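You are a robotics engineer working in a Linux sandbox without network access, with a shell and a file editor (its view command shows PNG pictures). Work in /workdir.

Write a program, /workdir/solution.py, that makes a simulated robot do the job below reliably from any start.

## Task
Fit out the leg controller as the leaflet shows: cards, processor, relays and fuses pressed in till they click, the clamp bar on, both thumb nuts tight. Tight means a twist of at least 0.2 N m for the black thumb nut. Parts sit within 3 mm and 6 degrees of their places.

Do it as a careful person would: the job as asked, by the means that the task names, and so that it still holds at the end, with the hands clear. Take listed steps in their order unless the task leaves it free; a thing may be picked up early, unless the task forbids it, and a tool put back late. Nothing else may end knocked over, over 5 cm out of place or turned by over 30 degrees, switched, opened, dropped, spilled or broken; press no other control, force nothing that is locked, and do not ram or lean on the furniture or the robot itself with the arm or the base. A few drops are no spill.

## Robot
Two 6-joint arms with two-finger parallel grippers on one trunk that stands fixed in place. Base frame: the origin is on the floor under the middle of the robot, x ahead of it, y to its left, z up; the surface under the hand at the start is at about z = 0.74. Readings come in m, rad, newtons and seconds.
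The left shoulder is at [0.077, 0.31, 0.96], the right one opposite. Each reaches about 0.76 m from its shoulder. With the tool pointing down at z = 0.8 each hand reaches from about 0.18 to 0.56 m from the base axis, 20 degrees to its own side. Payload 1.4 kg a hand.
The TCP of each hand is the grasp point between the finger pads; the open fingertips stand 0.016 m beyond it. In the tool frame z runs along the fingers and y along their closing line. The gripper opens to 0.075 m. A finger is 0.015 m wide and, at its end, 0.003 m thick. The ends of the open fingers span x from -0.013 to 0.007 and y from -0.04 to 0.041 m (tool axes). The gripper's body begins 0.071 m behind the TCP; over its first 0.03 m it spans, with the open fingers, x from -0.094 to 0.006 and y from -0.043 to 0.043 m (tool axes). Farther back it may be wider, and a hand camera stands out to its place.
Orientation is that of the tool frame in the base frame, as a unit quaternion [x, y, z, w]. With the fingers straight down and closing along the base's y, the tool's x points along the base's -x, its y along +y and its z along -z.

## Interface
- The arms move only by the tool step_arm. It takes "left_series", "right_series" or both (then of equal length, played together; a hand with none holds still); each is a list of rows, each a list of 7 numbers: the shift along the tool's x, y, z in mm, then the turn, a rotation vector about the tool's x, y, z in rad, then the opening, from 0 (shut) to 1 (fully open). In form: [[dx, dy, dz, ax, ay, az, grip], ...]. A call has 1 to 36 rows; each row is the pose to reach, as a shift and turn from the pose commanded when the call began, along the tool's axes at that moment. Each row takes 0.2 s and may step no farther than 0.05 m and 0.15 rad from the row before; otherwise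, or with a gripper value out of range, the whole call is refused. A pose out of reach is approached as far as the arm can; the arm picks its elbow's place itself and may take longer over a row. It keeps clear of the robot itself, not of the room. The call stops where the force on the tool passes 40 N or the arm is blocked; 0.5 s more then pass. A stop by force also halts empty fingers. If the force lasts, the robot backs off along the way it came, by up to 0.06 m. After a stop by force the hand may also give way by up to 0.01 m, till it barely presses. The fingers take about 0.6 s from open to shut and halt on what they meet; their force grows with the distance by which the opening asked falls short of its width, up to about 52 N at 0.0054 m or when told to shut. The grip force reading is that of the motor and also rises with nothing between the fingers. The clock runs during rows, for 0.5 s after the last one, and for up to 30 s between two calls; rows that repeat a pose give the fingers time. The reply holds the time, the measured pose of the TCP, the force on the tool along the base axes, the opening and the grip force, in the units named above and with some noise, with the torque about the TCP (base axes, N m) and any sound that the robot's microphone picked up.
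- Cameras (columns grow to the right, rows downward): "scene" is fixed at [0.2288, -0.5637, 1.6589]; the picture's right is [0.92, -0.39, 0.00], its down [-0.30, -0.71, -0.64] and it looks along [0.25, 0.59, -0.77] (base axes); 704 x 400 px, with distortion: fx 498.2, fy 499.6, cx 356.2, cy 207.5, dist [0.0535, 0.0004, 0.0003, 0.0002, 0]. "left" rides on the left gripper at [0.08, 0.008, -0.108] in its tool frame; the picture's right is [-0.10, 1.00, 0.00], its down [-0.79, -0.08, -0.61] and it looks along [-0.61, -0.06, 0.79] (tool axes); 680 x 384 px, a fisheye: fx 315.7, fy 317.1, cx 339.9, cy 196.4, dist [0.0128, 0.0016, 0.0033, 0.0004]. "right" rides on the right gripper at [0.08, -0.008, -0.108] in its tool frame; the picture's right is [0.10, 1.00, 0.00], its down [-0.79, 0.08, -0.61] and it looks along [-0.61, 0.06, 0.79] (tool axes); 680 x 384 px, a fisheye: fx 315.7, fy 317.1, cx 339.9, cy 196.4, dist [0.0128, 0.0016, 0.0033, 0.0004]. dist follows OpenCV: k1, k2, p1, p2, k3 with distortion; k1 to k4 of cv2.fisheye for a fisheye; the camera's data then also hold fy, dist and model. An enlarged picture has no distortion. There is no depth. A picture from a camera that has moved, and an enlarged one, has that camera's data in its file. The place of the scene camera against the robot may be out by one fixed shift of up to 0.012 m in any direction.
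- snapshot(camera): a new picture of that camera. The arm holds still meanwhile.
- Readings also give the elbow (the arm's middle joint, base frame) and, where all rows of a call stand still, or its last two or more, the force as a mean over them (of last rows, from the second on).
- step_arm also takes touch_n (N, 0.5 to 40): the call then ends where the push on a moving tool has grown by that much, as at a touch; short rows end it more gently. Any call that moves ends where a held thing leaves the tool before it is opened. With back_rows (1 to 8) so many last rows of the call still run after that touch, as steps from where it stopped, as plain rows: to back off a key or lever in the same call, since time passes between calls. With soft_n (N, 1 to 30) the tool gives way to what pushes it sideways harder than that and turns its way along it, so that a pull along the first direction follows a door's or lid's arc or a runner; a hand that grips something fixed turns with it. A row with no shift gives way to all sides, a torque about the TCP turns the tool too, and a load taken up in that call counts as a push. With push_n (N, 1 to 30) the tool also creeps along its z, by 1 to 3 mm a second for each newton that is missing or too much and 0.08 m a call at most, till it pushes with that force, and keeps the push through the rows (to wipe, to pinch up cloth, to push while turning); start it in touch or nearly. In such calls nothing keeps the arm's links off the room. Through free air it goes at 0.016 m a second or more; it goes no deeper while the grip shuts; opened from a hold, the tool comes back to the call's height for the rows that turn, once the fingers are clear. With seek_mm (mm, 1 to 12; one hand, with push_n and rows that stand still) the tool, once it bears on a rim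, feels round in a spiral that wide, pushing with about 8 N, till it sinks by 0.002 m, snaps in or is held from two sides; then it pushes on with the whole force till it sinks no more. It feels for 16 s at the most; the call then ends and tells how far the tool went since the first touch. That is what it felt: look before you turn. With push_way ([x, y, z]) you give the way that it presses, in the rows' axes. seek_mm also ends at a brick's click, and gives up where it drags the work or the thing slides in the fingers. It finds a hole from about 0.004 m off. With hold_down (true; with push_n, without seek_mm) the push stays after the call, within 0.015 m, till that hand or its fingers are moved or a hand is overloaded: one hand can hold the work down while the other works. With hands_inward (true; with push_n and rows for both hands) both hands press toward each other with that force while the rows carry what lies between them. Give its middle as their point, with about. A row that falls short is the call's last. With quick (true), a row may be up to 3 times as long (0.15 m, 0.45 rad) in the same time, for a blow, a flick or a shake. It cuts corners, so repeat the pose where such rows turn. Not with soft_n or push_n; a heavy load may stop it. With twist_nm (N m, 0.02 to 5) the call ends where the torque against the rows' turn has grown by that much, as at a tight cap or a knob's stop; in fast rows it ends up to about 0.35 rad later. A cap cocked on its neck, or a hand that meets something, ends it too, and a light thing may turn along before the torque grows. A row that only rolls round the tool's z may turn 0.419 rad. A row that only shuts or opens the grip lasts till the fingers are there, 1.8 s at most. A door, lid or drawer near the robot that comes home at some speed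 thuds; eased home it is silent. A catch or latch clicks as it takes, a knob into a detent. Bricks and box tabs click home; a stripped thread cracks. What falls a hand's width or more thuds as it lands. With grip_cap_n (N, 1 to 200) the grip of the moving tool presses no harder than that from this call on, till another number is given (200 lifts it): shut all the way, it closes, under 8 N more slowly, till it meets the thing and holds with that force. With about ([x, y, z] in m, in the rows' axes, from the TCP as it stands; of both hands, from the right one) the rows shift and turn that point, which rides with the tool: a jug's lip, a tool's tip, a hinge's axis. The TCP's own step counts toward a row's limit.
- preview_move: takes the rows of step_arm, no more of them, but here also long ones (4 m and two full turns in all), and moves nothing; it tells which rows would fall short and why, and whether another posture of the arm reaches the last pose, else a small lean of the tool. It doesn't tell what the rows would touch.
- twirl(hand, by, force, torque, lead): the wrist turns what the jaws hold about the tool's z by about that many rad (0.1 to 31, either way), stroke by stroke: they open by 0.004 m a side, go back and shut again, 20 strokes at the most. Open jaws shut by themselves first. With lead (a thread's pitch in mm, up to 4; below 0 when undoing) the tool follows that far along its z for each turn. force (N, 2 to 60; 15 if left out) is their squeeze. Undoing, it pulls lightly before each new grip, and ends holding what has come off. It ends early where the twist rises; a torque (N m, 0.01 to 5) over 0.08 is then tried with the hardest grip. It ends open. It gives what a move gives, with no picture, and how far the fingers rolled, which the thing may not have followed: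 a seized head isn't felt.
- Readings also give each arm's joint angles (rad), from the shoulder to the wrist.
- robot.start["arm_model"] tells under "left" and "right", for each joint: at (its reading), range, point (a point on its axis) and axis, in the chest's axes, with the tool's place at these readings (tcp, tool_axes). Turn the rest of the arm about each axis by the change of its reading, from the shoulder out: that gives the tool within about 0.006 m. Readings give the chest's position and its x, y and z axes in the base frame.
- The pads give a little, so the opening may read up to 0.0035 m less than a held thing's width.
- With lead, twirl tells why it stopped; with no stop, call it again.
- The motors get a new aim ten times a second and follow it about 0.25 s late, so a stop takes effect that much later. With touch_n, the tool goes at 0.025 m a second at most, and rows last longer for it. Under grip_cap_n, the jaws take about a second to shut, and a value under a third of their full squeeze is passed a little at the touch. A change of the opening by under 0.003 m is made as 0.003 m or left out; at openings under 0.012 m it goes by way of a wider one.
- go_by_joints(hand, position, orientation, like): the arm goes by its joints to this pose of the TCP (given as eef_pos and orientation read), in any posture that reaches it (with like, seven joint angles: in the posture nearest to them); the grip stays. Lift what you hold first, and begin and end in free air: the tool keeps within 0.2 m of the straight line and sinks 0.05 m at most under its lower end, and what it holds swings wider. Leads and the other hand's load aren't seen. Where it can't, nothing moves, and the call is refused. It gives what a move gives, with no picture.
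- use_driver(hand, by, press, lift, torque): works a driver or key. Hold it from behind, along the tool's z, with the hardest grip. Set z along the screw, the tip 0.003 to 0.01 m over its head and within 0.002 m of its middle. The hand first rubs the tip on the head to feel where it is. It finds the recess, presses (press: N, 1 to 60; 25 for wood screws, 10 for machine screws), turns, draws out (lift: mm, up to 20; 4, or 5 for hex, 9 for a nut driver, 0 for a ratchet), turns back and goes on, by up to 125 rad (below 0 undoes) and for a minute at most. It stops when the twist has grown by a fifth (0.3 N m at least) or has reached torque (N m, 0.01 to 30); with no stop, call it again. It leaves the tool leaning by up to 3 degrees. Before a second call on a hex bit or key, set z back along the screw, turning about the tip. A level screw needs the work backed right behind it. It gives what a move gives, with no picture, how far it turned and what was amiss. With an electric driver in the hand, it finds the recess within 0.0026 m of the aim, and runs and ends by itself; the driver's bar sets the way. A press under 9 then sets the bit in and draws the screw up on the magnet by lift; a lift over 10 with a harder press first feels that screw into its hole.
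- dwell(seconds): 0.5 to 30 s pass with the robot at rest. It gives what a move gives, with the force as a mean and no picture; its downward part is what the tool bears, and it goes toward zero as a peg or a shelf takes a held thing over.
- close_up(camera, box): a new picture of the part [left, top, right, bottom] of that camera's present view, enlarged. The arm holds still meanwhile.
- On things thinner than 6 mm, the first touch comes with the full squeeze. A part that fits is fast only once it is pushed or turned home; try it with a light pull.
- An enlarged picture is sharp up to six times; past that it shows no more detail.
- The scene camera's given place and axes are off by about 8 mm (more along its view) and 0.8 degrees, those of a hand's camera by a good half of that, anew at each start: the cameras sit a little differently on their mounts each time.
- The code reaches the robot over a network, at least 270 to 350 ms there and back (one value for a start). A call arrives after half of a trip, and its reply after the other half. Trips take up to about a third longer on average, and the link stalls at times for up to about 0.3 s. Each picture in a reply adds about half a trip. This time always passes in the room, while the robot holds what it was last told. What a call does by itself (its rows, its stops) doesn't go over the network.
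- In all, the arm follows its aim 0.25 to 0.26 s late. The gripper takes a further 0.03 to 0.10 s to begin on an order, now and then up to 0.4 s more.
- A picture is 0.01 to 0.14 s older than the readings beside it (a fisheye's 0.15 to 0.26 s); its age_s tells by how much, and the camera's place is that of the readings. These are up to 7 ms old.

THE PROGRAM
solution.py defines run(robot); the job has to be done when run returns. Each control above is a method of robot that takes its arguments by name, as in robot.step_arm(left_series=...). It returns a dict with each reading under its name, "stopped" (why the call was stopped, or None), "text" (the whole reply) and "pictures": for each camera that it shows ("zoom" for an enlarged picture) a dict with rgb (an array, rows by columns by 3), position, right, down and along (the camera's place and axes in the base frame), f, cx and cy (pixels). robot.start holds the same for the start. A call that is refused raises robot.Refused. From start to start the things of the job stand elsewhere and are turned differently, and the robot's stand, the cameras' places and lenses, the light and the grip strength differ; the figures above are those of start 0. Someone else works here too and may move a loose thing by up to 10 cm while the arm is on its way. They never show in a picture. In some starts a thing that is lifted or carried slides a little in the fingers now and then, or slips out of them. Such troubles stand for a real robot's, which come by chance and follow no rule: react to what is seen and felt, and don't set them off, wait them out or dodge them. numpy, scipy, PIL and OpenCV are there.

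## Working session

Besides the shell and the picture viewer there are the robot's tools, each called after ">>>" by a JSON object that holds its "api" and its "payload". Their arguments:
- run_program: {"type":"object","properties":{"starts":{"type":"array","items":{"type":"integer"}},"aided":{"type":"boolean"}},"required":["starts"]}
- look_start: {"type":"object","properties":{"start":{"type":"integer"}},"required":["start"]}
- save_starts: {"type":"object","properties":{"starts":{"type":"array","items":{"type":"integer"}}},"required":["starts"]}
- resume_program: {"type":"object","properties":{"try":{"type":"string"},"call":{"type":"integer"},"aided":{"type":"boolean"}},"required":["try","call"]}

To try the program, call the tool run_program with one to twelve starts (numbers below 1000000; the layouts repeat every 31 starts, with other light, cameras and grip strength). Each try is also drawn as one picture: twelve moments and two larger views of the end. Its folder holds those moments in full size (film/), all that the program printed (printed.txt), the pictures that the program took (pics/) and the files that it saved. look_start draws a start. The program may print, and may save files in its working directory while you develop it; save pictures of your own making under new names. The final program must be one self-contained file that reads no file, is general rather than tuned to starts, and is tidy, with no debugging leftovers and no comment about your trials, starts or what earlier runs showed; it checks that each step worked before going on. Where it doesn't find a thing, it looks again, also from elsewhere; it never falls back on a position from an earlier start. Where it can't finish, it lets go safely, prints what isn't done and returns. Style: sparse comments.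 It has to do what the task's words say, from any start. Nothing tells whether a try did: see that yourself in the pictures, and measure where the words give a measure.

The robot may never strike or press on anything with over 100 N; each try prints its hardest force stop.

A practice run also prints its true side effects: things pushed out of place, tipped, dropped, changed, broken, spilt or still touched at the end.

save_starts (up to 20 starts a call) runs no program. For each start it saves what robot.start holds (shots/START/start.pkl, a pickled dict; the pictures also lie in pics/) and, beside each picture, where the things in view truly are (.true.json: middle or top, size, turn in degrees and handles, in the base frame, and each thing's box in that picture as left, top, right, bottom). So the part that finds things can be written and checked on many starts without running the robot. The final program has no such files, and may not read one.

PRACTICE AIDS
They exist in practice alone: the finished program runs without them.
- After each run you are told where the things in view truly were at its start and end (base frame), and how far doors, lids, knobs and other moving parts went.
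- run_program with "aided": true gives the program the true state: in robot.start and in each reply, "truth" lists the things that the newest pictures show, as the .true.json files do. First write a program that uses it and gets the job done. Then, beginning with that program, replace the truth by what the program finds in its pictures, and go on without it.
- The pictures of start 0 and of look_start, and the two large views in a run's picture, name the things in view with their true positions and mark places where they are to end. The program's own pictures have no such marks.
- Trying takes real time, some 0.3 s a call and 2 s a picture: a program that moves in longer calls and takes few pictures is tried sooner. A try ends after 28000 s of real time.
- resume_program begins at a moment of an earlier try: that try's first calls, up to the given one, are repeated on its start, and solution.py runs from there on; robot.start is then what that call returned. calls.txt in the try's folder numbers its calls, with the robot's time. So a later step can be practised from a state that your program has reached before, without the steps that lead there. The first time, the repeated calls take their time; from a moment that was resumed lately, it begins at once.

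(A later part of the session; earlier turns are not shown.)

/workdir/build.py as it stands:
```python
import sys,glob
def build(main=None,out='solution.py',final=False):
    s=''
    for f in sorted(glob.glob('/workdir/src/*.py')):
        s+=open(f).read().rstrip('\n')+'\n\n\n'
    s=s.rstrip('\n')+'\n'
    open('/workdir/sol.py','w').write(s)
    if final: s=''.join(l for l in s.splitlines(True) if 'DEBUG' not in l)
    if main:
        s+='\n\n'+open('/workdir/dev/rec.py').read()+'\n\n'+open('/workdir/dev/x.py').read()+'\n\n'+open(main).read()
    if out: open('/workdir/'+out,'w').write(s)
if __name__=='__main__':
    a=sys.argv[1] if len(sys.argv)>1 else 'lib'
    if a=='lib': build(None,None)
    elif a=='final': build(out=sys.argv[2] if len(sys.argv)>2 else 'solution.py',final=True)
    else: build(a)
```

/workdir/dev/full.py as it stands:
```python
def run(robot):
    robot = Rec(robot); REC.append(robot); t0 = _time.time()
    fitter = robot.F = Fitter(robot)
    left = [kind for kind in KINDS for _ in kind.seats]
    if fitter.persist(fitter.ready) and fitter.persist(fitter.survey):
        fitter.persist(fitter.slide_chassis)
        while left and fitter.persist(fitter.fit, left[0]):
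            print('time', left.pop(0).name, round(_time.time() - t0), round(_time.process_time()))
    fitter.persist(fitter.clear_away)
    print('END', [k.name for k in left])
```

```bash
cd /workdir && python3 build.py dev/full.py && cat src/55_grasps.py
```

```text
# ---------------------------------------------------------------- grasps, and the way from hand to hand

HANDOVER_COST = 3.0
RELEASE = 4.0    # how far each finger opens to let go
EYE = (80.0, 0.0, -108.0)
NUT_WIDTH, PITCH, STROKE_STEP = 25.4, 1.0, 0.115
FREE_TWIST, NUT_TWIST = 0.13, 0.36    # N m, the wrist's friction included
LEANS = np.array([rot(EZ * turn) @ rot(EY * lean) @ rot(EX * side) @ DOWN for turn in np.arange(24) * 15 * DEG
                  for lean in np.arange(-45, 46, 7.5) * DEG for side in np.arange(-4, 5) * 0.22])


class Grasps:
    """Poses of the tool in a part's frame; alike ones are of the same `sort`."""

    def __init__(self, T, width, cost, lever, sort):
        self.T, self.width, self.cost, self.lever, self.sort = T, width, cost, lever, sort

    def __len__(self):
        return len(self.cost)

    def __getitem__(self, i):
        return Grasps(self.T[i], self.width[i], self.cost[i], self.lever[i], self.sort[i])

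    def costing(self, cost):
        return Grasps(self.T, self.width, cost, self.lever, self.sort)

    @staticmethod
    def joined(sets):
        return Grasps(*[np.concatenate([getattr(g, a) for g in sets]) for a in ('T', 'width', 'cost', 'lever', 'sort')])

    def under(self, symmetries):
        return Grasps.joined([Grasps(S @ self.T, self.width, self.cost, self.lever, self.sort * 32 + k)
                              for k, S in enumerate(symmetries)])

    def varied(self, count):
        """The cheapest grasp of each sort, cheapest first."""
        order = np.argsort(self.cost, kind='stable')[:np.isfinite(self.cost).sum()]
        return self[order[np.sort(np.unique(self.sort[order], return_index=True)[1])[:count]]]


def face_grasps(kind, number, axis, ranges, cost):
    low, high = np.array(ranges, float).T
    middle, width, across = (low + high) / 2, high[axis] - low[axis], np.eye(3)[axis]
    lines = [np.linspace(a, b, min(int((b - a) / 1.5), 60) + 1) if k != axis and b - a > 2 else [(a + b) / 2]
             for k, (a, b) in enumerate(ranges)]
    face = np.array(list(itertools.product(*lines))) - middle
    pitch = max(3.0, (high - low).max() / 16)
    wire, sets = kind.model.wire(2.5), []
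    for k, side in itertools.product(range(24), (1, -1)):
        R = frame(rot(across * k * 15 * DEG) @ np.roll(across, 1), side * across)
        x, _, z = (face @ R).T
        reach = x.max() // pitch + 2
        spots = np.array([(a, 0, z.min() + depth - TIP_Z) for a in np.arange(-reach, reach + 1) * pitch
                          for depth in (5, 6.2, 7.4, 8.6, 10, 12, 14, 17, 20, 24, 28) if depth < np.ptp(z) + 8])
        x, z = x - spots[:, :1], z - spots[:, 2:]
        touched = (z < TIP_Z - 1.2) & (z > -12) & (x < FINGER_EDGE - 1.2) & (x > swept_edge(z) + 1.6)
        share = touched / (touched.sum(1, keepdims=True) + 1e-9)
        centre = share @ face
        size = np.sqrt(np.maximum(share @ (face * face).sum(1) - (centre * centre).sum(1), 0))
        finger, body = hand_distance(((wire - middle) @ R)[None] - spots[:, None], width)
        i = np.flatnonzero((size > 1.9) & (finger.min(1) > -0.75) & (body.min(1) > 8))
        for spare in (1.5, 5.5):
            poses = poses_of(np.tile(R, (len(i), 1, 1)), middle + spots[i] @ R.T)
            i = i[kind.model.distance(hand_at(poses, width + 2 * spare, FINGER_POINTS)).min(1, initial=9) > 0.9]
        lever = np.linalg.norm((centre[i] + middle - kind.model.centre * EZ)[:, :2] * (1 - across[:2]), axis=1)
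        costs = cost + 3 * np.maximum(1 - size[i] / 5, 0) + 0.6 * np.linalg.norm(centre[i], axis=1) / kind.model.radius
        place = np.round(centre[i] @ R / (2 * pitch)) @ [1, 0, 40] + 400
        sets.append(Grasps(poses_of(np.tile(R, (len(i), 1, 1)), middle + spots[i] @ R.T), np.full(len(i), width),
                           costs, lever, ((number * 24 + k) * 2 + (side > 0)) * 1000 + place.astype(int)))
    return Grasps.joined(sets)


@functools.lru_cache(None)
def grasps_of(kind):
    return Grasps.joined([face_grasps(kind, number, *face) for number, face in enumerate(kind.faces)])


def alike(poses, others):
    """Which poses are nearly the same as one of the others."""
    return ((np.einsum('nij,kij->nk', poses[:, :3, :3], others[:, :3, :3]) > 2.85) &
            (np.linalg.norm(poses[:, None, :3, 3] - others[:, :3, 3], axis=2) < 12)).any(1)


def posture_costs(arm, poses, ways=()):
    """What it costs the arm to reach each pose and to leave it by the given shifts; inf where it cannot."""
    q, margin = arm.joints(poses)
    stretched = np.interp(q[:, 2], [0.57, 0.7, 0.85, 1.05], [7, 2.5, 0.7, 0])
    for way in ways:
        margin = np.minimum(margin, arm.joints(poses_of(poses[:, :3, :3], poses[:, :3, 3] + way))[1] + 0.04)
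    return np.where(margin > 0.06, 8 * np.maximum(0.25 - margin, 0) + stretched, np.inf)


def way_up(poses):
    """The steepest direction that lies between the fingers."""
    y = poses[..., :3, 1]
    return unit(EZ - y * y[..., 2:] - 0.01 * poses[..., :3, 2])


def pick_costs(arm, heights, poses, widths):
    """What it costs to shut the fingers at each pose, and how far each finger should stand off beforehand."""
    ways = way_up(poses)
    cost = posture_costs(arm, poses, [45 * ways, 45 * EZ]) + 3 * poses[:, 2, 1] ** 2 + 0.4 * (1 + poses[:, 2, 2])
    i = np.flatnonzero(np.isfinite(cost) & (poses[:, 2, 2] < 0.05) & (ways[:, 2] > 0.5))
    i = i[heights.above(hand_at(poses[i], widths[i] + 4, TIP_POINTS)).min(1) > 0.4]
    cost[i] += heights.crowding(poses[i], widths[i] + 8)
    i = i[np.isfinite(cost[i])]
    play, stand_off = np.full(len(poses), -1.0), np.zeros(len(poses))
    for spare in (2.0, 3.0, 4.0, 5.5):
        room = np.minimum(heights.room(poses[i], widths[i] + 2 * spare) + 0.3, spare - 0.5)
        better = i[room > play[i]]
        play[better], stand_off[better] = room[room > play[i]], spare
        i = i[(room >= spare - 0.5)]
    i = np.flatnonzero(play > 0)
    aslant = i[ways[i, 2] < 0.98]
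    for back in (6, 14, 28):
        raised = poses_of(poses[aslant, :3, :3], poses[aslant, :3, 3] + back * ways[aslant])
        play[aslant[heights.room(raised, widths[aslant] + 2 * stand_off[aslant]) < 0]] = -1
    cost[i] += 0.6 * np.maximum(1.5 - heights.above(hand_at(poses[i], widths[i] + 2 * stand_off[i],
                                                             FINGER_POINTS)).min(1), 0)
    return np.where(play > 0, cost + np.interp(play, [0.3, 1.3, 2.4, 3.5, 5], [5, 2.2, 0.9, 0.3, 0]), np.inf), stand_off


def blindness(grasps):
    """What it costs to hold the bar so that neither hole shows between the camera and the fingers."""
    x, _, z = spread(np.linalg.inv(grasps), [(x, 0, BAR_HEIGHT / 2) for x, _ in POSTS]).T
    return np.interp(np.arctan2(80 - x, z + 108) / DEG, [4, 8, 26, 32], [2.5, 0, 0, 2.5]).min(0)


def lean_costs(poses):
    lean = 1 + poses[:, 2, 2]
    return 3 * lean + 12 * lean ** 2


def view_costs(heights, poses, target):
    """What it costs that the camera has a flat or hidden view of a point from each tool pose."""
    eyes = spread(poses, [EYE])[:, 0]
    return np.interp(unit(eyes - target)[:, 2], [0.14, 0.39, 0.6], [3, 0.5, 0]) + 1.2 * ~heights.in_sight(eyes, target)


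def seat_costs(arm, heights, kind, seat, grasps, slack=0.0):
    """What it costs to set a part on a seat with each grasp, for each way round that it fits.

    With `slack`, the fingers need only take the part to that far above its seat.
    """
    seat = shifted(seat, slack * EZ)
    poses = (seat @ kind.symmetries[:, None] @ grasps.T).reshape(-1, 4, 4)
    widths = np.tile(grasps.width, len(kind.symmetries))
    cost = np.full(len(poses), np.inf)
    i = np.flatnonzero(poses[:, 2, 2] < 0.05)
    cost[i] = posture_costs(arm, poses[i], [EZ * (kind.travel + 25), 35 * way_up(poses[i])]) + lean_costs(poses[i])
    cost[i[heights.above(hand_at(poses[i], widths[i], TIP_POINTS)).min(1, initial=0) < 0]] = np.inf
    i = np.flatnonzero(np.isfinite(cost))
    cost[i] += heights.crowding(poses[i], widths[i] + 2 * RELEASE)
    play = np.minimum(heights.room(poses[i], widths[i] + 2 * RELEASE) + 1, heights.room(poses[i], widths[i]))
    over = heights.above(hand_at(poses[i], widths[i], FINGER_POINTS)).min(1, initial=np.inf)
    cost[i] += np.where((play > 0) & (over > 1.5), np.interp(play, [1, 2, 3, 5], [2.5, 1, 0.4, 0]), np.inf)
    cost[i] += np.interp(over, [1.5, 3, 5], [1.2, 0.4, 0])
    if kind is BARS:
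        cost += np.tile(blindness(grasps.T), len(kind.symmetries))
    else:
        landed = (kind.travel + 6) * EZ
        cost[i] += view_costs(heights, poses_of(poses[i, :3, :3], poses[i, :3, 3] + landed), seat[:3, 3] + landed)
    return cost.reshape(len(kind.symmetries), -1) + grasps.cost + grasps.lever * kind.fussiness


def hardest_seat(arms, chassis):
    """What the seat costs that is hardest to reach when its turn has come."""
    things, costs = [(CHASSIS, chassis)], []
    for kind in KINDS:
        for seat in chassis @ kind.seats:
            heights = Heights(things)
            costs.append(min(seat_costs(arm, heights, kind, seat, grasps_of(kind)).min() for arm in arms))
            things.append((kind.model, seat))
    DEBUG and print('  seats', np.round(costs, 1))
    return max(costs)


def slot_grip(arms, heights, chassis, shift):
    """The best way to take the chassis by an empty card slot and to shift it: (arm, the tool's pose on it)."""
    poses = []
    for (x, y, _), along, turn, lean in itertools.product(CARD_SEATS, (-14, 0, 14), (90, -90), range(-30, 31, 15)):
        R = rot(EZ * turn * DEG) @ rot(EY * lean * DEG) @ DOWN
        poses.append(pose(R, [x, y + along, PCB_TOP + 2 + 5.85 * abs(R[2, 0])] - R @ [0.35, 0, TIP_Z]))
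    poses = chassis @ poses
    levers = np.abs(np.cross(poses[:, :3, 3] - chassis[:3, 3], unit(shift))[:, 2])
    costs = np.array([pick_costs(arm, heights, poses, np.full(len(poses), SLOT_WIDTH))[0] + levers / 15 +
                      posture_costs(arm, poses, [shift, shift + 45 * EZ]) for arm in arms])
    k, i = np.unravel_index(costs.argmin(), costs.shape)
    if np.isinf(costs[k, i]):
        raise Trouble('the chassis cannot be gripped')
    return arms[k], inv(chassis) @ poses[i]


def fingertip_poses(arm, heights, point, shift=np.zeros(3)):
    """The ways to press down on a point with the shut fingers, and to shift it: (the tool's poses, their costs)."""
    tips = np.c_[[0.35, 0] - [5.85, 3] * np.clip(8 * LEANS[:, 2, :2], -1, 1), np.full(len(LEANS), TIP_Z)]
    poses = poses_of(LEANS, point - np.einsum('nij,nj->ni', LEANS, tips))
    wrists = spread(poses, [-TCP_IN_WRIST - [0, 0, WRIST]])[:, 0]
    cost = lean_costs(poses) + np.linalg.norm((wrists - point)[:, :2], axis=1) / 60
    cost += posture_costs(arm, poses, [35 * EZ, shift, shift + 35 * EZ])
    shares = np.linspace(0, 1, int(norm(shift) / 10) + 1)
    for share in shares:
        i = np.flatnonzero(np.isfinite(cost))
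        there = poses_of(LEANS[i], poses[i, :3, 3] + share * shift)
        clear = heights.above(hand_at(there, 0, FINGER_POINTS), 2).min(1) > 2
        cost[i] += np.where(clear, heights.crowding(there, 0) / len(shares), np.inf)
    return poses[np.isfinite(cost)], cost[np.isfinite(cost)]


def fingertip_pose(arms, heights, point, shift=np.zeros(3)):
    """The best of those ways: (arm, the tool's pose)."""
    options = [(cost, arm, T) for arm in arms for T, cost in zip(*fingertip_poses(arm, heights, point, shift))]
    return min(options, key=lambda option: option[0], default=(np.inf, None, None))[1:]


def free_shifts(arms, heights, part):
    """The shifts by which a part can slide, first those that leave it easiest to grip."""
    wire, grasps, options = apply(part.T, part.model.wire(2.0)), grasps_of(part.kind), []
    for k in range(16):
        steps = np.arange(0, 91, 3)[:, None] * rot(EZ * k * math.pi / 8)[:, 0]
        caught = (heights.above(wire + steps[:, None]) < -1.5).sum(1)
        for i in range(5, len(steps), 5):
            if caught[:i].max() <= caught[0] and not caught[i]:
                poses = heights.settled(part.model, shifted(part.T, steps[i])) @ grasps.T
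                costs = np.min([pick_costs(arm, heights, poses, grasps.width)[0] for arm in arms], axis=0)
                cheapest = np.minimum(np.sort(costs + grasps.cost)[:20], 15)
                options.append((cheapest.mean() + 0.02 * norm(steps[i]), steps[i]))
    DEBUG and print('    shifts', [(round(c, 1), s[:2].round()) for c, s in sorted(options, key=lambda option: option[0])[:4]])
    return [shift for _, shift in sorted(options, key=lambda option: option[0])]


def nut_strokes(arms, heights, seat):
    """The best way to turn a nut on its seat: (arm, the tool's poses along one clockwise stroke)."""
    turns = np.array([pose(rot(-EZ * k * STROKE_STEP)) for k in range(2 * round(2 * math.pi / STROKE_STEP))])
    options = []
    for arm, lean in itertools.product(arms, np.arange(-60, 61, 7.5) * DEG):
        R = rot(EY * lean) @ DOWN
        height = 6 + 5.5 * math.cos(lean) + 5.85 * abs(math.sin(lean))
        poses = seat @ turns @ pose(R, height * EZ - R @ [0.35, 0, TIP_Z - 5.5])
        cost = posture_costs(arm, poses, [8 * EZ, 35 * EZ]) + heights.crowding(poses, NUT_WIDTH + 12)
        cost[heights.above(hand_at(poses, NUT_WIDTH + 12, FINGER_POINTS)).min(1) < 4] = np.inf
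        for n in range(5, 22):
            each = np.lib.stride_tricks.sliding_window_view(cost, n).max(1)
            i = int(each.argmin())
            options.append((each[i] + 4 / ((n - 2) * STROKE_STEP) + 3 * lean ** 2, arm, poses[i:i + n]))
    cost, arm, poses = min(options, key=lambda option: option[0])
    if np.isinf(cost):
        raise Trouble('a thumb nut cannot be reached')
    return arm, poses


def handover_costs(grasp, takers):
    """What it costs to take a part, with each of several grasps, from a hand that holds it so."""
    play = hands_apart(grasp.T, grasp.width, takers.T, takers.width, RELEASE)
    same_faces = np.abs(takers.T[:, :3, 1] @ grasp.T[:3, 1]) > 0.9
    tightness = np.interp(play - 2 * same_faces, [-0.5, 1.5, 3, 6], [6, 3, 1, 0])
    return np.where(play > 1.5, HANDOVER_COST + tightness, np.inf)


TURNS = Rotation.random(500, random_state=1).as_matrix()
MEETING_PLACES = np.array(list(itertools.product((340, 400, 460), (-90, 0, 90), (860, 930))), float)


def meeting(giver, taker, heights, held, taken):
    """The pose of a part at which one hand can take it from the other, and what that costs."""
    def costs(poses):
        cost = 0.008 * np.abs(poses[:, 2, 3] - TABLE - 115)
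        for arm, grasp in ((giver, held), (taker, taken)):
            tool = poses @ grasp.T
            cost += posture_costs(arm, tool, [-55 * tool[:, :3, 2]]) + 0.5 * np.maximum(tool[:, 2, 2], 0)
        poses, cost = poses[np.isfinite(cost)], cost[np.isfinite(cost)]
        tools = np.array([poses @ backed(grasp.T, d) for grasp in (held, taken) for d in (0, 55)])
        links = np.array([arm_links(arm.hand, arm.joints(T)[0]) for arm, T in zip((giver, giver, taker, taker), tools)])
        giving, taking = [0, 0, 1], [2, 3, 2]
        roomy = np.min([nearness(links[a], links[b]) for a, b in zip(giving, taking)], axis=0) > FOREARM_ROOM + 23
        for i in sorted(np.flatnonzero(roomy), key=cost.__getitem__)[:60]:
            pts = hand_at(tools[:, i], 50, HAND_POINTS)
            if heights.above(pts, 14).min() > 35 and pts[..., 0].min() > 200 and \
                    arms_apart(links[giving, i], pts[giving], links[taking, i], pts[taking]).min() > 23:
                return poses[i], cost[i]
        return None, np.inf

    T, cost = costs(poses_of(np.repeat(TURNS, len(MEETING_PLACES), 0), np.tile(MEETING_PLACES, (len(TURNS), 1))))
    jitter = np.random.default_rng(0).normal(size=(400, 6))
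    for scale in (1.0, 0.5) * (T is not None):
        near = poses_of(Rotation.from_rotvec(jitter[:, :3] * 0.2 * scale).as_matrix() @ T[:3, :3],
                        T[:3, 3] + jitter[:, 3:] * 20 * scale)
        T, cost = min((T, cost), costs(near), key=lambda option: option[1])
    return T, max(cost, 0)


class Route:
    """The cheapest ways to get a part of one kind onto one of the given seats."""

    def __init__(self, arms, heights, kind, seats, failed=()):
        self.arms, self.heights, self.kind, self.seats, self.failed = arms, heights, kind, seats, failed
        self.grasps = grasps_of(kind)
        self.direct = {arm: self.seat_costs(arm, self.grasps).min((0, 1)) + self.shunning(arm, self.grasps)
                       for arm in arms}
        self.ends = {}

    def shunning(self, arm, grasps):
        """What it costs that grasps are like those with which this arm has failed."""
        cost = np.zeros(len(grasps))
        for hand, T in self.failed:
            cost += 3.0 * (hand == arm.hand) * alike(grasps.T, self.kind.symmetries @ T)
        return cost

    def other(self, arm):
        return self.arms[1 - self.arms.index(arm)]

    def seat_costs(self, arm, grasps, slack=0.0):
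        return np.array([seat_costs(arm, self.heights, self.kind, seat, grasps, slack) for seat in self.seats])

    def all_round(self, grasps, count):
        grasps = grasps.varied(count)
        return grasps.under(self.kind.symmetries).varied(2 * count) if self.kind.round else grasps

    def takers(self, arm, handovers):
        """Grasps of this arm with what it costs to finish from each, with so many more handovers."""
        if (arm, handovers) not in self.ends:
            if handovers == 0:
                ends = self.all_round(self.grasps.costing(self.direct[arm]), 260)
            else:
                onward = self.takers(self.other(arm), handovers - 1)[:120]
                ends = self.all_round(self.grasps, 500)
                ends = ends[np.random.default_rng(0).permutation(len(ends))[:150]]
                cost = [(handover_costs(ends[i], onward) + onward.cost).min(initial=np.inf) for i in range(len(ends))]
                ends = ends.costing(ends.cost + cost + 1 + self.shunning(arm, ends)).varied(150)
            self.ends[arm, handovers] = ends
        return self.ends[arm, handovers]

    def handover(self, giver, holds, bound):
        """The cheapest of these holds to be handed on, if under `bound`: (cost, hold, the taker's grasp, where)."""
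        best, taker = (bound, None, None, None), self.other(giver)
        for more in range(3):
            if not len(holds) or holds.cost[0] + (HANDOVER_COST + 1) * (more + 1) > best[0]:
                break
            takers, pairs = self.takers(taker, more), []
            limit = best[0]
            for i in range(len(holds)):
                some = np.flatnonzero(holds.cost[i] + HANDOVER_COST + takers.cost < limit)
                costs = holds.cost[i] + handover_costs(holds[i], takers[some]) + takers.cost[some]
                pairs += [(costs[j], i, some[j]) for j in np.argsort(costs)[:8] if costs[j] < limit]
                limit = min(limit, costs.min(initial=np.inf) + 3)
            for cost, i, j in sorted(pairs)[:25]:
                if cost + 0.5 < best[0]:
                    T, extra = meeting(giver, taker, self.heights, holds[i], takers[j])
                    if cost + extra < best[0]:
                        best = cost + extra, holds[i], takers[j], T
        return best

    def start(self, part, heights, shunned=()):
        """The cheapest way to pick the part up: (arm, grasp); at worst, one only to lay it down elsewhere."""
        grasps = self.grasps.under(self.kind.symmetries) if self.kind.round else self.grasps
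        poses, options, picks = part.pose @ grasps.T, [(np.inf, None, None)], {}
        for arm in self.arms:
            cost = pick_costs(arm, heights, poses, grasps.width)[0]
            for tried in shunned:
                cost += 1.5 * alike(poses, tried[None])
            total = cost + np.resize(self.direct[arm], len(cost))
            options.append((total.min(), arm, grasps[total.argmin()]))
            picks[arm] = grasps.costing(cost + grasps.cost).varied(120)
        for arm in self.arms:
            cost, hold, _, _ = self.handover(arm, picks[arm], min(option[0] for option in options))
            if hold is not None:
                options.append((cost, arm, hold))
        options += [(100 + holds.cost[0], arm, holds[0]) for arm, holds in picks.items() if len(holds)]
        if self.kind is BARS:    # fingers that lean across it reach farther
            askew = grasps.under([turned(np.eye(4), EX * a * DEG, BAR.centre) for a in (-17, 17)])
            for arm in self.arms:
                cost = pick_costs(arm, heights, part.pose @ askew.T, askew.width + 1.5)[0] + askew.cost
                options.append((200 + cost.min(), arm, askew[cost.argmin()]))
        DEBUG and print('  cost', round(min(option[0] for option in options), 1))
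        return min(options, key=lambda option: option[0])[1:]
```

>>> {"api": "run_program", "payload": {"starts": [170,178]}}

```text
start 170: the program ran to its end; ended at 2294 s after 1044 calls; force stops 0; side effects: none; picture: runs/075_start170/film.png
truly, at the start (base frame, m): leg controller chassis middle [0.494, -0.058, 0.785], turned -152.0 degrees; orange clamp bar middle [0.543, 0.228, 0.763], turned -91.0 degrees; purple motor card middle [0.48, 0.311, 0.775], turned -91.0 degrees; purple motor card middle [0.478, 0.255, 0.775], turned -91.0 degrees; purple motor card middle [0.477, 0.199, 0.775], turned -91.0 degrees; purple motor card middle [0.442, 0.094, 0.752], turned -116.0 degrees; yellow blade fuse middle [0.648, -0.302, 0.744], turned -8.0 degrees; green blade fuse middle [0.466, -0.28, 0.755], turned -13.0 degrees; orange blade fuse middle [0.604, -0.437, 0.755], turned -45.0 degrees; red blade fuse middle [0.525, -0.318, 0.755], turned -85.0 degrees; blue power relay middle [0.555, -0.501, 0.757], turned -92.0 degrees; blue power relay middle [0.467, -0.444, 0.762], turned -58.0 degrees; red processor module middle [0.555, -0.258, 0.764], turned -90.0 degrees; black thumb nut middle [0.458, 0.349, 0.758], turned -66.0 degrees; black thumb nut middle [0.597, 0.134, 0.758], turned -37.0 degrees; motor card board middle [0.535, 0.229, 0.753], turned -91.0 degrees
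truly, at the end (base frame, m): leg controller chassis middle [0.492, -0.057, 0.785], turned -151.0 degrees; orange clamp bar middle [0.544, 0.229, 0.763], turned -91.0 degrees; purple motor card middle [0.495, -0.103, 0.787], turned -151.0 degrees; purple motor card middle [0.526, -0.086, 0.787], turned -151.0 degrees; purple motor card middle [0.463, -0.121, 0.787], turned -151.0 degrees; purple motor card middle [0.558, -0.069, 0.788], turned -151.0 degrees; yellow blade fuse middle [0.569, 0.083, 0.744], turned 42.0 degrees; green blade fuse middle [0.54, 0.014, 0.78], turned -151.0 degrees; orange blade fuse middle [0.518, 0.001, 0.78], turned -151.0 degrees; red blade fuse middle [0.495, -0.012, 0.78], turned -151.0 degrees; blue power relay middle [0.386, -0.072, 0.781], turned 29.0 degrees; blue power relay middle [0.42, -0.054, 0.781], turned -151.0 degrees; red processor module middle [0.458, -0.032, 0.776], turned -151.0 degrees; black thumb nut middle [0.458, 0.349, 0.758], turned -66.0 degrees; black thumb nut middle [0.597, 0.134, 0.758], turned -37.0 degrees; fuse and relay board middle [0.5, -0.347, 0.753], turned -87.0 degrees

start 178: the program ran to its end; ended at 2489 s after 1073 calls; force stops 0; side effects: none; picture: runs/075_start178/film.png
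truly, at the start (base frame, m): leg controller chassis middle [0.515, -0.06, 0.785], turned -97.0 degrees; orange clamp bar middle [0.538, 0.23, 0.763], turned -90.0 degrees; purple motor card middle [0.472, 0.311, 0.775], turned -90.0 degrees; purple motor card middle [0.472, 0.255, 0.775], turned -90.0 degrees; purple motor card middle [0.483, 0.182, 0.761], turned -90.0 degrees; purple motor card middle [0.458, 0.094, 0.753], turned -75.0 degrees; yellow blade fuse middle [0.59, -0.315, 0.755], turned -122.0 degrees; green blade fuse middle [0.477, -0.327, 0.755], turned 89.0 degrees; orange blade fuse middle [0.422, -0.472, 0.744], turned -108.0 degrees; red blade fuse middle [0.43, -0.316, 0.755], turned 139.0 degrees; blue power relay middle [0.471, -0.39, 0.762], turned 1.0 degrees; blue power relay middle [0.558, -0.476, 0.751], turned 66.0 degrees; red processor module middle [0.511, -0.234, 0.762], turned -1.0 degrees; black thumb nut middle [0.648, 0.308, 0.747], turned -163.0 degrees; black thumb nut middle [0.592, 0.263, 0.758], turned -153.0 degrees; motor card board middle [0.53, 0.23, 0.753], turned -90.0 degrees
truly, at the end (base frame, m): leg controller chassis middle [0.515, -0.06, 0.785], turned -97.0 degrees; orange clamp bar middle [0.557, -0.064, 0.814], turned -97.0 degrees; purple motor card middle [0.563, -0.014, 0.787], turned -97.0 degrees; purple motor card middle [0.558, -0.049, 0.787], turned -97.0 degrees; purple motor card middle [0.549, -0.121, 0.787], turned -97.0 degrees; purple motor card middle [0.554, -0.085, 0.787], turned -97.0 degrees; yellow blade fuse middle [0.489, 0.046, 0.78], turned -97.0 degrees; green blade fuse middle [0.486, 0.021, 0.78], turned 83.0 degrees; orange blade fuse middle [0.483, -0.005, 0.78], turned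 83.0 degrees; red blade fuse middle [0.48, -0.031, 0.78], turned 83.0 degrees; blue power relay middle [0.464, -0.154, 0.781], turned -97.0 degrees; blue power relay middle [0.469, -0.116, 0.781], turned -97.0 degrees; red processor module middle [0.475, -0.073, 0.776], turned -97.0 degrees; black thumb nut middle [0.544, -0.164, 0.825], turned 114.0 degrees; black thumb nut middle [0.569, 0.034, 0.825], turned -166.0 degrees; fuse and relay board middle [0.531, -0.33, 0.753], turned -90.0 degrees
```

```bash
cd /workdir && dev/sm 075 40; awk '/ time green/{f=1} f' runs/075_start170/dbg.txt | grep -v -e holder -e cand -e ' sight ' -e ' way ' -e anchored -e ' hold ' -e 'changed by as much' | sed 's/  */ /g' | cut -c1-170 | head -120
```

```text
== 075_start170: 73 135 174 234 281 335 392 449 538 596  714s
 462 TROUBLE Trouble the fingers did not get round the orange fuse 
 611 TROUBLE Trouble the fingers did not get round the yellow fuse 
 621 TROUBLE Trouble the yellow fuse cannot be gripped 
 632 TROUBLE Trouble the yellow fuse cannot be gripped 
 642 TROUBLE Trouble the yellow fuse cannot be gripped 
 652 TROUBLE Lost the yellow fuse is not where it was 
 687 TROUBLE Trouble the yellow fuse does not show as expected 
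 697 TROUBLE Trouble the yellow fuse does not show as expected 
 707 TROUBLE Trouble the yellow fuse does not show as expected 
 717 TROUBLE Trouble the yellow fuse does not show as expected 
 737 TROUBLE Shifted the chassis is not where it was 
 798 TROUBLE Awkward the yellow fuse is not held as it seemed 
 834 TROUBLE Trouble the yellow fuse does not show as expected 
 844 TROUBLE Trouble the yellow fuse does not show as expected 
 854 TROUBLE Trouble the yellow fuse does not show as expected 
 890 TROUBLE Trouble the yellow fuse does not show as expected 
 900 TROUBLE Trouble the yellow fuse does not show as expected 
 994 TROUBLE Lost the yellow fuse is not where it was 
1033 TROUBLE Lost the yellow fuse is not where it was 
1033 Giving up: the yellow fuse is not where it was
1044 END ['yellow fuse', 'clamp bar', 'thumb nut', 'thumb nut']
== 075_start178: 71 108 161 219 254 290 342 422 480 536 592 644 876 1072  1522s
 693 TROUBLE Trouble the fingers did not get round the thumb nut 
 872 twists [0.19, 0.56, 0.22, 0.38]
 896 TROUBLE Awkward the thumb nut is held awkwardly 
1068 twists [0.36, 0.51, 0.59]
1073 END []
 596 time green fuse 714 59
 602 inspect yellow fuse 0.56 0.33 [652. -311.8 740.8]r[-123.2 8.2 122. ] 1 [ 0.3 -2.2 -2.4]
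 602 cost 24.3
 602 plan yellow fuse ('right', '[-15.7 0. 9.1]r[155.9 0. 90. ]', 28.8, '[642.8 -310.6 760.7]r[11.2 149.1 -2. ]')
 611 miss [22. -2.3 2.9]
 611 TROUBLE Trouble the fingers did not get round the yellow fuse 
 617 inspect yellow fuse 0.37 0.91 [616.8 -310.4 743. ]r[7.1 97.5 -7.3] 172 [-25. -0.2 -2.8]
 619 inspect yellow fuse 0.11 0.4 [638.8 -313.2 742.4]r[-137.9 14.4 106.4] 15 [-13. -1.4 -4. ]
 621 inspect yellow fuse 0.36 0.97 [617. -309.7 742.3]r[6.6 95.7 -7.9] 174 [-24.7 0.5 -3.2]
 621 cost inf
 621 plan yellow fuse None
 621 shifts []
 621 TROUBLE Trouble the yellow fuse cannot be gripped 
 628 inspect yellow fuse 0.32 0.99 [638.2 -312.5 741.3]r[-123.5 9.2 122.1] 174 [11. -1.2 -0.6]
 630 inspect yellow fuse 0.32 0.96 [617.2 -308.9 741.4]r[7.6 93.8 -5.5] 3 [ 0.2 0.9 -0.8]
 632 inspect yellow fuse 0.32 0.96 [617.2 -308.9 741.4]r[7.6 93.8 -5.5] 3 [ 0.2 0.9 -0.8]
 632 cost inf
 632 plan yellow fuse None
 632 shifts []
 632 TROUBLE Trouble the yellow fuse cannot be gripped 
 638 inspect yellow fuse 0.27 0.93 [616.2 -308.3 745. ]r[5.3 99.1 -10.4] 7 [-1.1 0.4 3.2]
 640 inspect yellow fuse 0.33 0.89 [638.9 -312.5 741.1]r[-6.8 -90.8 -6.7] 175 [11.3 -2.1 0. ]
 642 inspect yellow fuse 0.33 0.89 [638.9 -312.5 741.1]r[-6.8 -90.8 -6.7] 175 [11.3 -2.1 0. ]
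 642 cost inf
 642 plan yellow fuse None
 642 shifts []
 642 TROUBLE Trouble the yellow fuse cannot be gripped 
 648 inspect yellow fuse 0.33 0.45 [637.7 -311.9 741.6]r[-124.6 9.9 121.4] 1 [-1.2 0.6 0.5]
 650 inspect yellow fuse 0.33 0.44 [637.7 -311.9 741.7]r[-124.6 10. 121.4] 1 [-1.2 0.6 0.5]
 652 inspect yellow fuse 0.17 0.44 [637.9 -311.9 741.7]r[-7.4 -91.2 -6.3] 1 [-0.9 0.6 0.5]
 652 TROUBLE Lost the yellow fuse is not where it was 
 658 pushed? 0.34 0.25 [ 2.8 -10.4 1.5]
 666 inspect yellow fuse 0.66 0.41 [682.2 -294.3 745.2]r[-7.4 -90.4 -8.8] 2 [ 1.1 6.6 -3.1]
 666 cost 14.9
 666 plan yellow fuse ('right', '[14.2 0. 25.6]r[-0. -120. -0.]', 28.8, '[656.7 -289.9 759.1]r[13.8 148.8 -2.4]')
 677 miss [ 1.3 -0.3 -0.6]
 678 shut 28.1 28.8
 679 lifted [-0.03 0.22 -1.04] [0.21 0.4 7.3 ]
 681 bring right inf 10.2 ('[0. 3.5 -1.6]r[23.5 -23.5 87.8]', '[352. 132.2 855. ]r[67.7 -87.5 24.9]')
 685 pushed? 0.42 0.45 [-1.9 -0.7 0.3]
 687 TROUBLE Trouble the yellow fuse does not show as expected 
 690 bring right inf 11.2 ('[0. 3. 1.]r[-0. 0. 90.]', '[402.5 -13. 855. ]r[88.2 -66.2 55.7]')
 695 pushed? 0.44 0.43 [-1.3 -0.3 -1.5]
 697 TROUBLE Trouble the yellow fuse does not show as expected 
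 700 bring right inf 12.5 ('[0. 3.5 5. ]r[46.7 -46.7 80.9]', '[397.3 73.2 855. ]r[65.1 -90.6 13.5]')
 705 pushed? 0.35 0.44 [-0.8 -1.7 0. ]
 707 TROUBLE Trouble the yellow fuse does not show as expected 
 710 bring right inf 13.1 ('[0. -7.5 -5.5]r[-35.2 35.2 84.9]', '[340.8 -84.6 858.8]r[71.9 -74.5 114.4]')
 713 pushed? 0.12 0.16 [1.3 5.4 0.2]
 717 TROUBLE Trouble the yellow fuse does not show as expected 
 732 inspect yellow fuse 0.65 0.37 [364.7 -184.5 743.5]r[69.9 68. -69.6] 1 [ 2. 4.6 -1.6]
 732 cost 5.3
 732 plan yellow fuse ('right', '[-14.5 0. 11.3]r[142.8 0. 109.6]', 28.8, '[364.4 -195.6 759.3]r[-118.4 119.9 14.2]')
 734 pushed? 0.03 0.07 [14.7 6.2 0.3]
 737 pushed? 0.09 0.11 [16.8 -3.3 -1. ]
 737 TROUBLE Shifted the chassis is not where it was 
 739 rise 10.2 2.21 [-0. 0. 1.]
 742 pushed? 0.12 0.2 [4.5 8.5 2.2]
 742 recover 0.55 358 [-44.4 -4.6 2.9]r[-0.8 1.8 -1.9]
 746 inspect yellow fuse 0.18 0.77 [353.7 -208.6 739.6]r[-45.3 47.2 81.4] 149 [-10.9 -14.4 -2.5]
 748 inspect yellow fuse 0.61 0.52 [357.1 -188.7 745.8]r[68.6 69.9 -71.1] 2 [-7.6 -4.2 1.1]
 748 cost 8.2
 748 plan yellow fuse ('right', '[-14.9 0. 6.5]r[109.6 0. 142.8]', 28.8, '[357.4 -195.1 759.8]r[117.9 -118.6 14.3]')
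 757 miss [ 1.1 0.1 -0.3]
 758 shut 27.8 28.8
 759 lifted [ 0.01 -0.24 -1.54] [-0.57 -0.4 2.35]
 761 bring right inf 7.4 ('[0. -5. 25.2]r[-110.4 110.4 29.6]', '[467.9 102.9 861.7]r[-91.8 16.6 26.2]')
 764 pushed? 0.33 0.47 [-1.6 7.8 -2.8]
 766 pushed? 0.16 0.21 [-1.7 -8.4 -0.3]
 771 pushed? 0.24 0.24 [-3.3 -9.7 -0.3]
 777 miss [1.6 2.3 0.7]
 778 shut 8.1 8.6
 783 pushed? 0.27 0.29 [-4.1 -8.2 1.2]
 783 bring left 2.4 2.4 False
 785 pushed? 0.26 0.24 [ -0.5 -17.4 0.4]
 785 offset [-0.4 -3.7 35.4]r[0.1 -0. 0.4]
 789 pushed? 0.22 0.23 [ -0.1 -13.6 3.4]
 789 offset [1. -1.4 18.6]r[-0.3 0.1 0.1]
 795 landed [0.4 0.7 8.8]r[-0.1 -0. 0.1] [0. 0.]
 798 pushed? 0.36 0.34 [ 0. -12.6 4.2]
 798 offset [4.2 -23.4 -13.7]r[-4. -2.4 -1. ]
 798 TROUBLE Awkward the yellow fuse is not held as it seemed 
 800 rise 48.1 1.1 [-2. 1. 1.]
 801 rise 7.9 1.02 [ 1. -1. 6.]
 816 inspect yellow fuse 0.71 0.4 [360.5 374.6 746.7]r[-108.4 -29.5 -110.8] 89 [ 2.7 -1.2 -14.9]
 816 cost 13.3
 816 plan yellow fuse ('left', '[14.5 0. 11.3]r[142.8 0. -109.6]', 28.8, '[369.9 380.1 759.1]r[44.4 -160.7 4.7]')
 824 miss [ 0.2 -0.6 -0.3]
 825 shut 28.4 28.8
 826 lifted [-0.47 -0.1 -1.23] [2.97 1.05 2.94]
 828 bring left inf 12.9 ('[0. 3.5 -1.6]r[23.5 -23.5 87.8]', '[345.9 86.9 854.8]r[-124.6 -63.4 -75.4]')
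 830 pushed? 0.33 0.39 [ 6.3 -5.8 -0.1]
 834 TROUBLE Trouble the yellow fuse does not show as expected 
 837 pushed? 0.34 0.39 [17.9 -0.6 0.2]
 837 bring left inf 15.9 ('[0. 3.5 -1.6]r[23.5 -23.5 87.8]', '[361.1 106.7 854.3]r[-112.5 -57.4 -77.8]')
 844 TROUBLE Trouble the yellow fuse does not show as expected 
 847 bring left inf 18.9 ('[0. 3.5 -1.6]r[23.5 -23.5 87.8]', '[361.1 106.7 854.3]r[-112.5 -57.4 -77.8]')
 854 TROUBLE Trouble the yellow fuse does not show as expected 
 871 inspect yellow fuse 0.66 0.52 [347.4 379.7 746. ]r[-126.8 0.4 -126.1] 18 [-3.8 0.2 -1.5]
 871 cost 14.4
 871 plan yellow fuse ('left', '[13.5 0. 19.3]r[109.6 -0. -142.8]', 28.8, '[366.7 379.7 758.5]r[-0.7 165.3 1.5]')
 880 miss [ 0.2 -0.1 -1.1]
 881 shut 28.1 28.8
 882 lifted [ 0.06 -0.33 -1.35] [2.64 1.55 3.75]
 884 bring left inf 12.4 ('[0. -7.5 -5.5]r[-35.2 35.2 84.9]', '[393.8 109. 857.4]r[-117. -90.8 -4.3]')
 890 TROUBLE Trouble the yellow fuse does not show as expected 
 893 bring left inf 15.4 ('[0. -7.5 -5.5]r[-35.2 35.2 84.9]', '[393.8 109. 857.4]r[-117. -90.8 -4.3]')
 900 TROUBLE Trouble the yellow fuse does not show as expected 
 903 bring left inf 15.5 ('[0. -0. 1.]r[-0. 0. 90.]', '[404.4 68.9 854.7]r[-109.4 -67.3 -62.7]')
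 918 miss [0. 1. 0.6]
 919 shut 8.1 8.6
 924 bring right inf 10.7 ('[0. 24.7 17.3]r[110.4 110.4 -29.6]', '[512.6 -75.8 908.5]r[-49.6 86.9 56.1]')
 928 pushed? 0.05 0.46 [-22.7 -6.3 -4. ]
 936 miss [0.6 0.5 0.3]
 937 shut 8.1 8.6
 942 bring left 4.0 4.0 False
 944 offset [-2.2 -4.2 38.7]r[-0.2 0.9 -0.9]
 948 offset [2.1 -1.8 21.5]r[-0.2 0. -0.2]
 953 landed [-0.3 1.6 11.5]r[0.3 0.1 0.1] [0. 0.]
 956 offset [0. -0. 11.4]r[0.3 0.3 -0. ]
```

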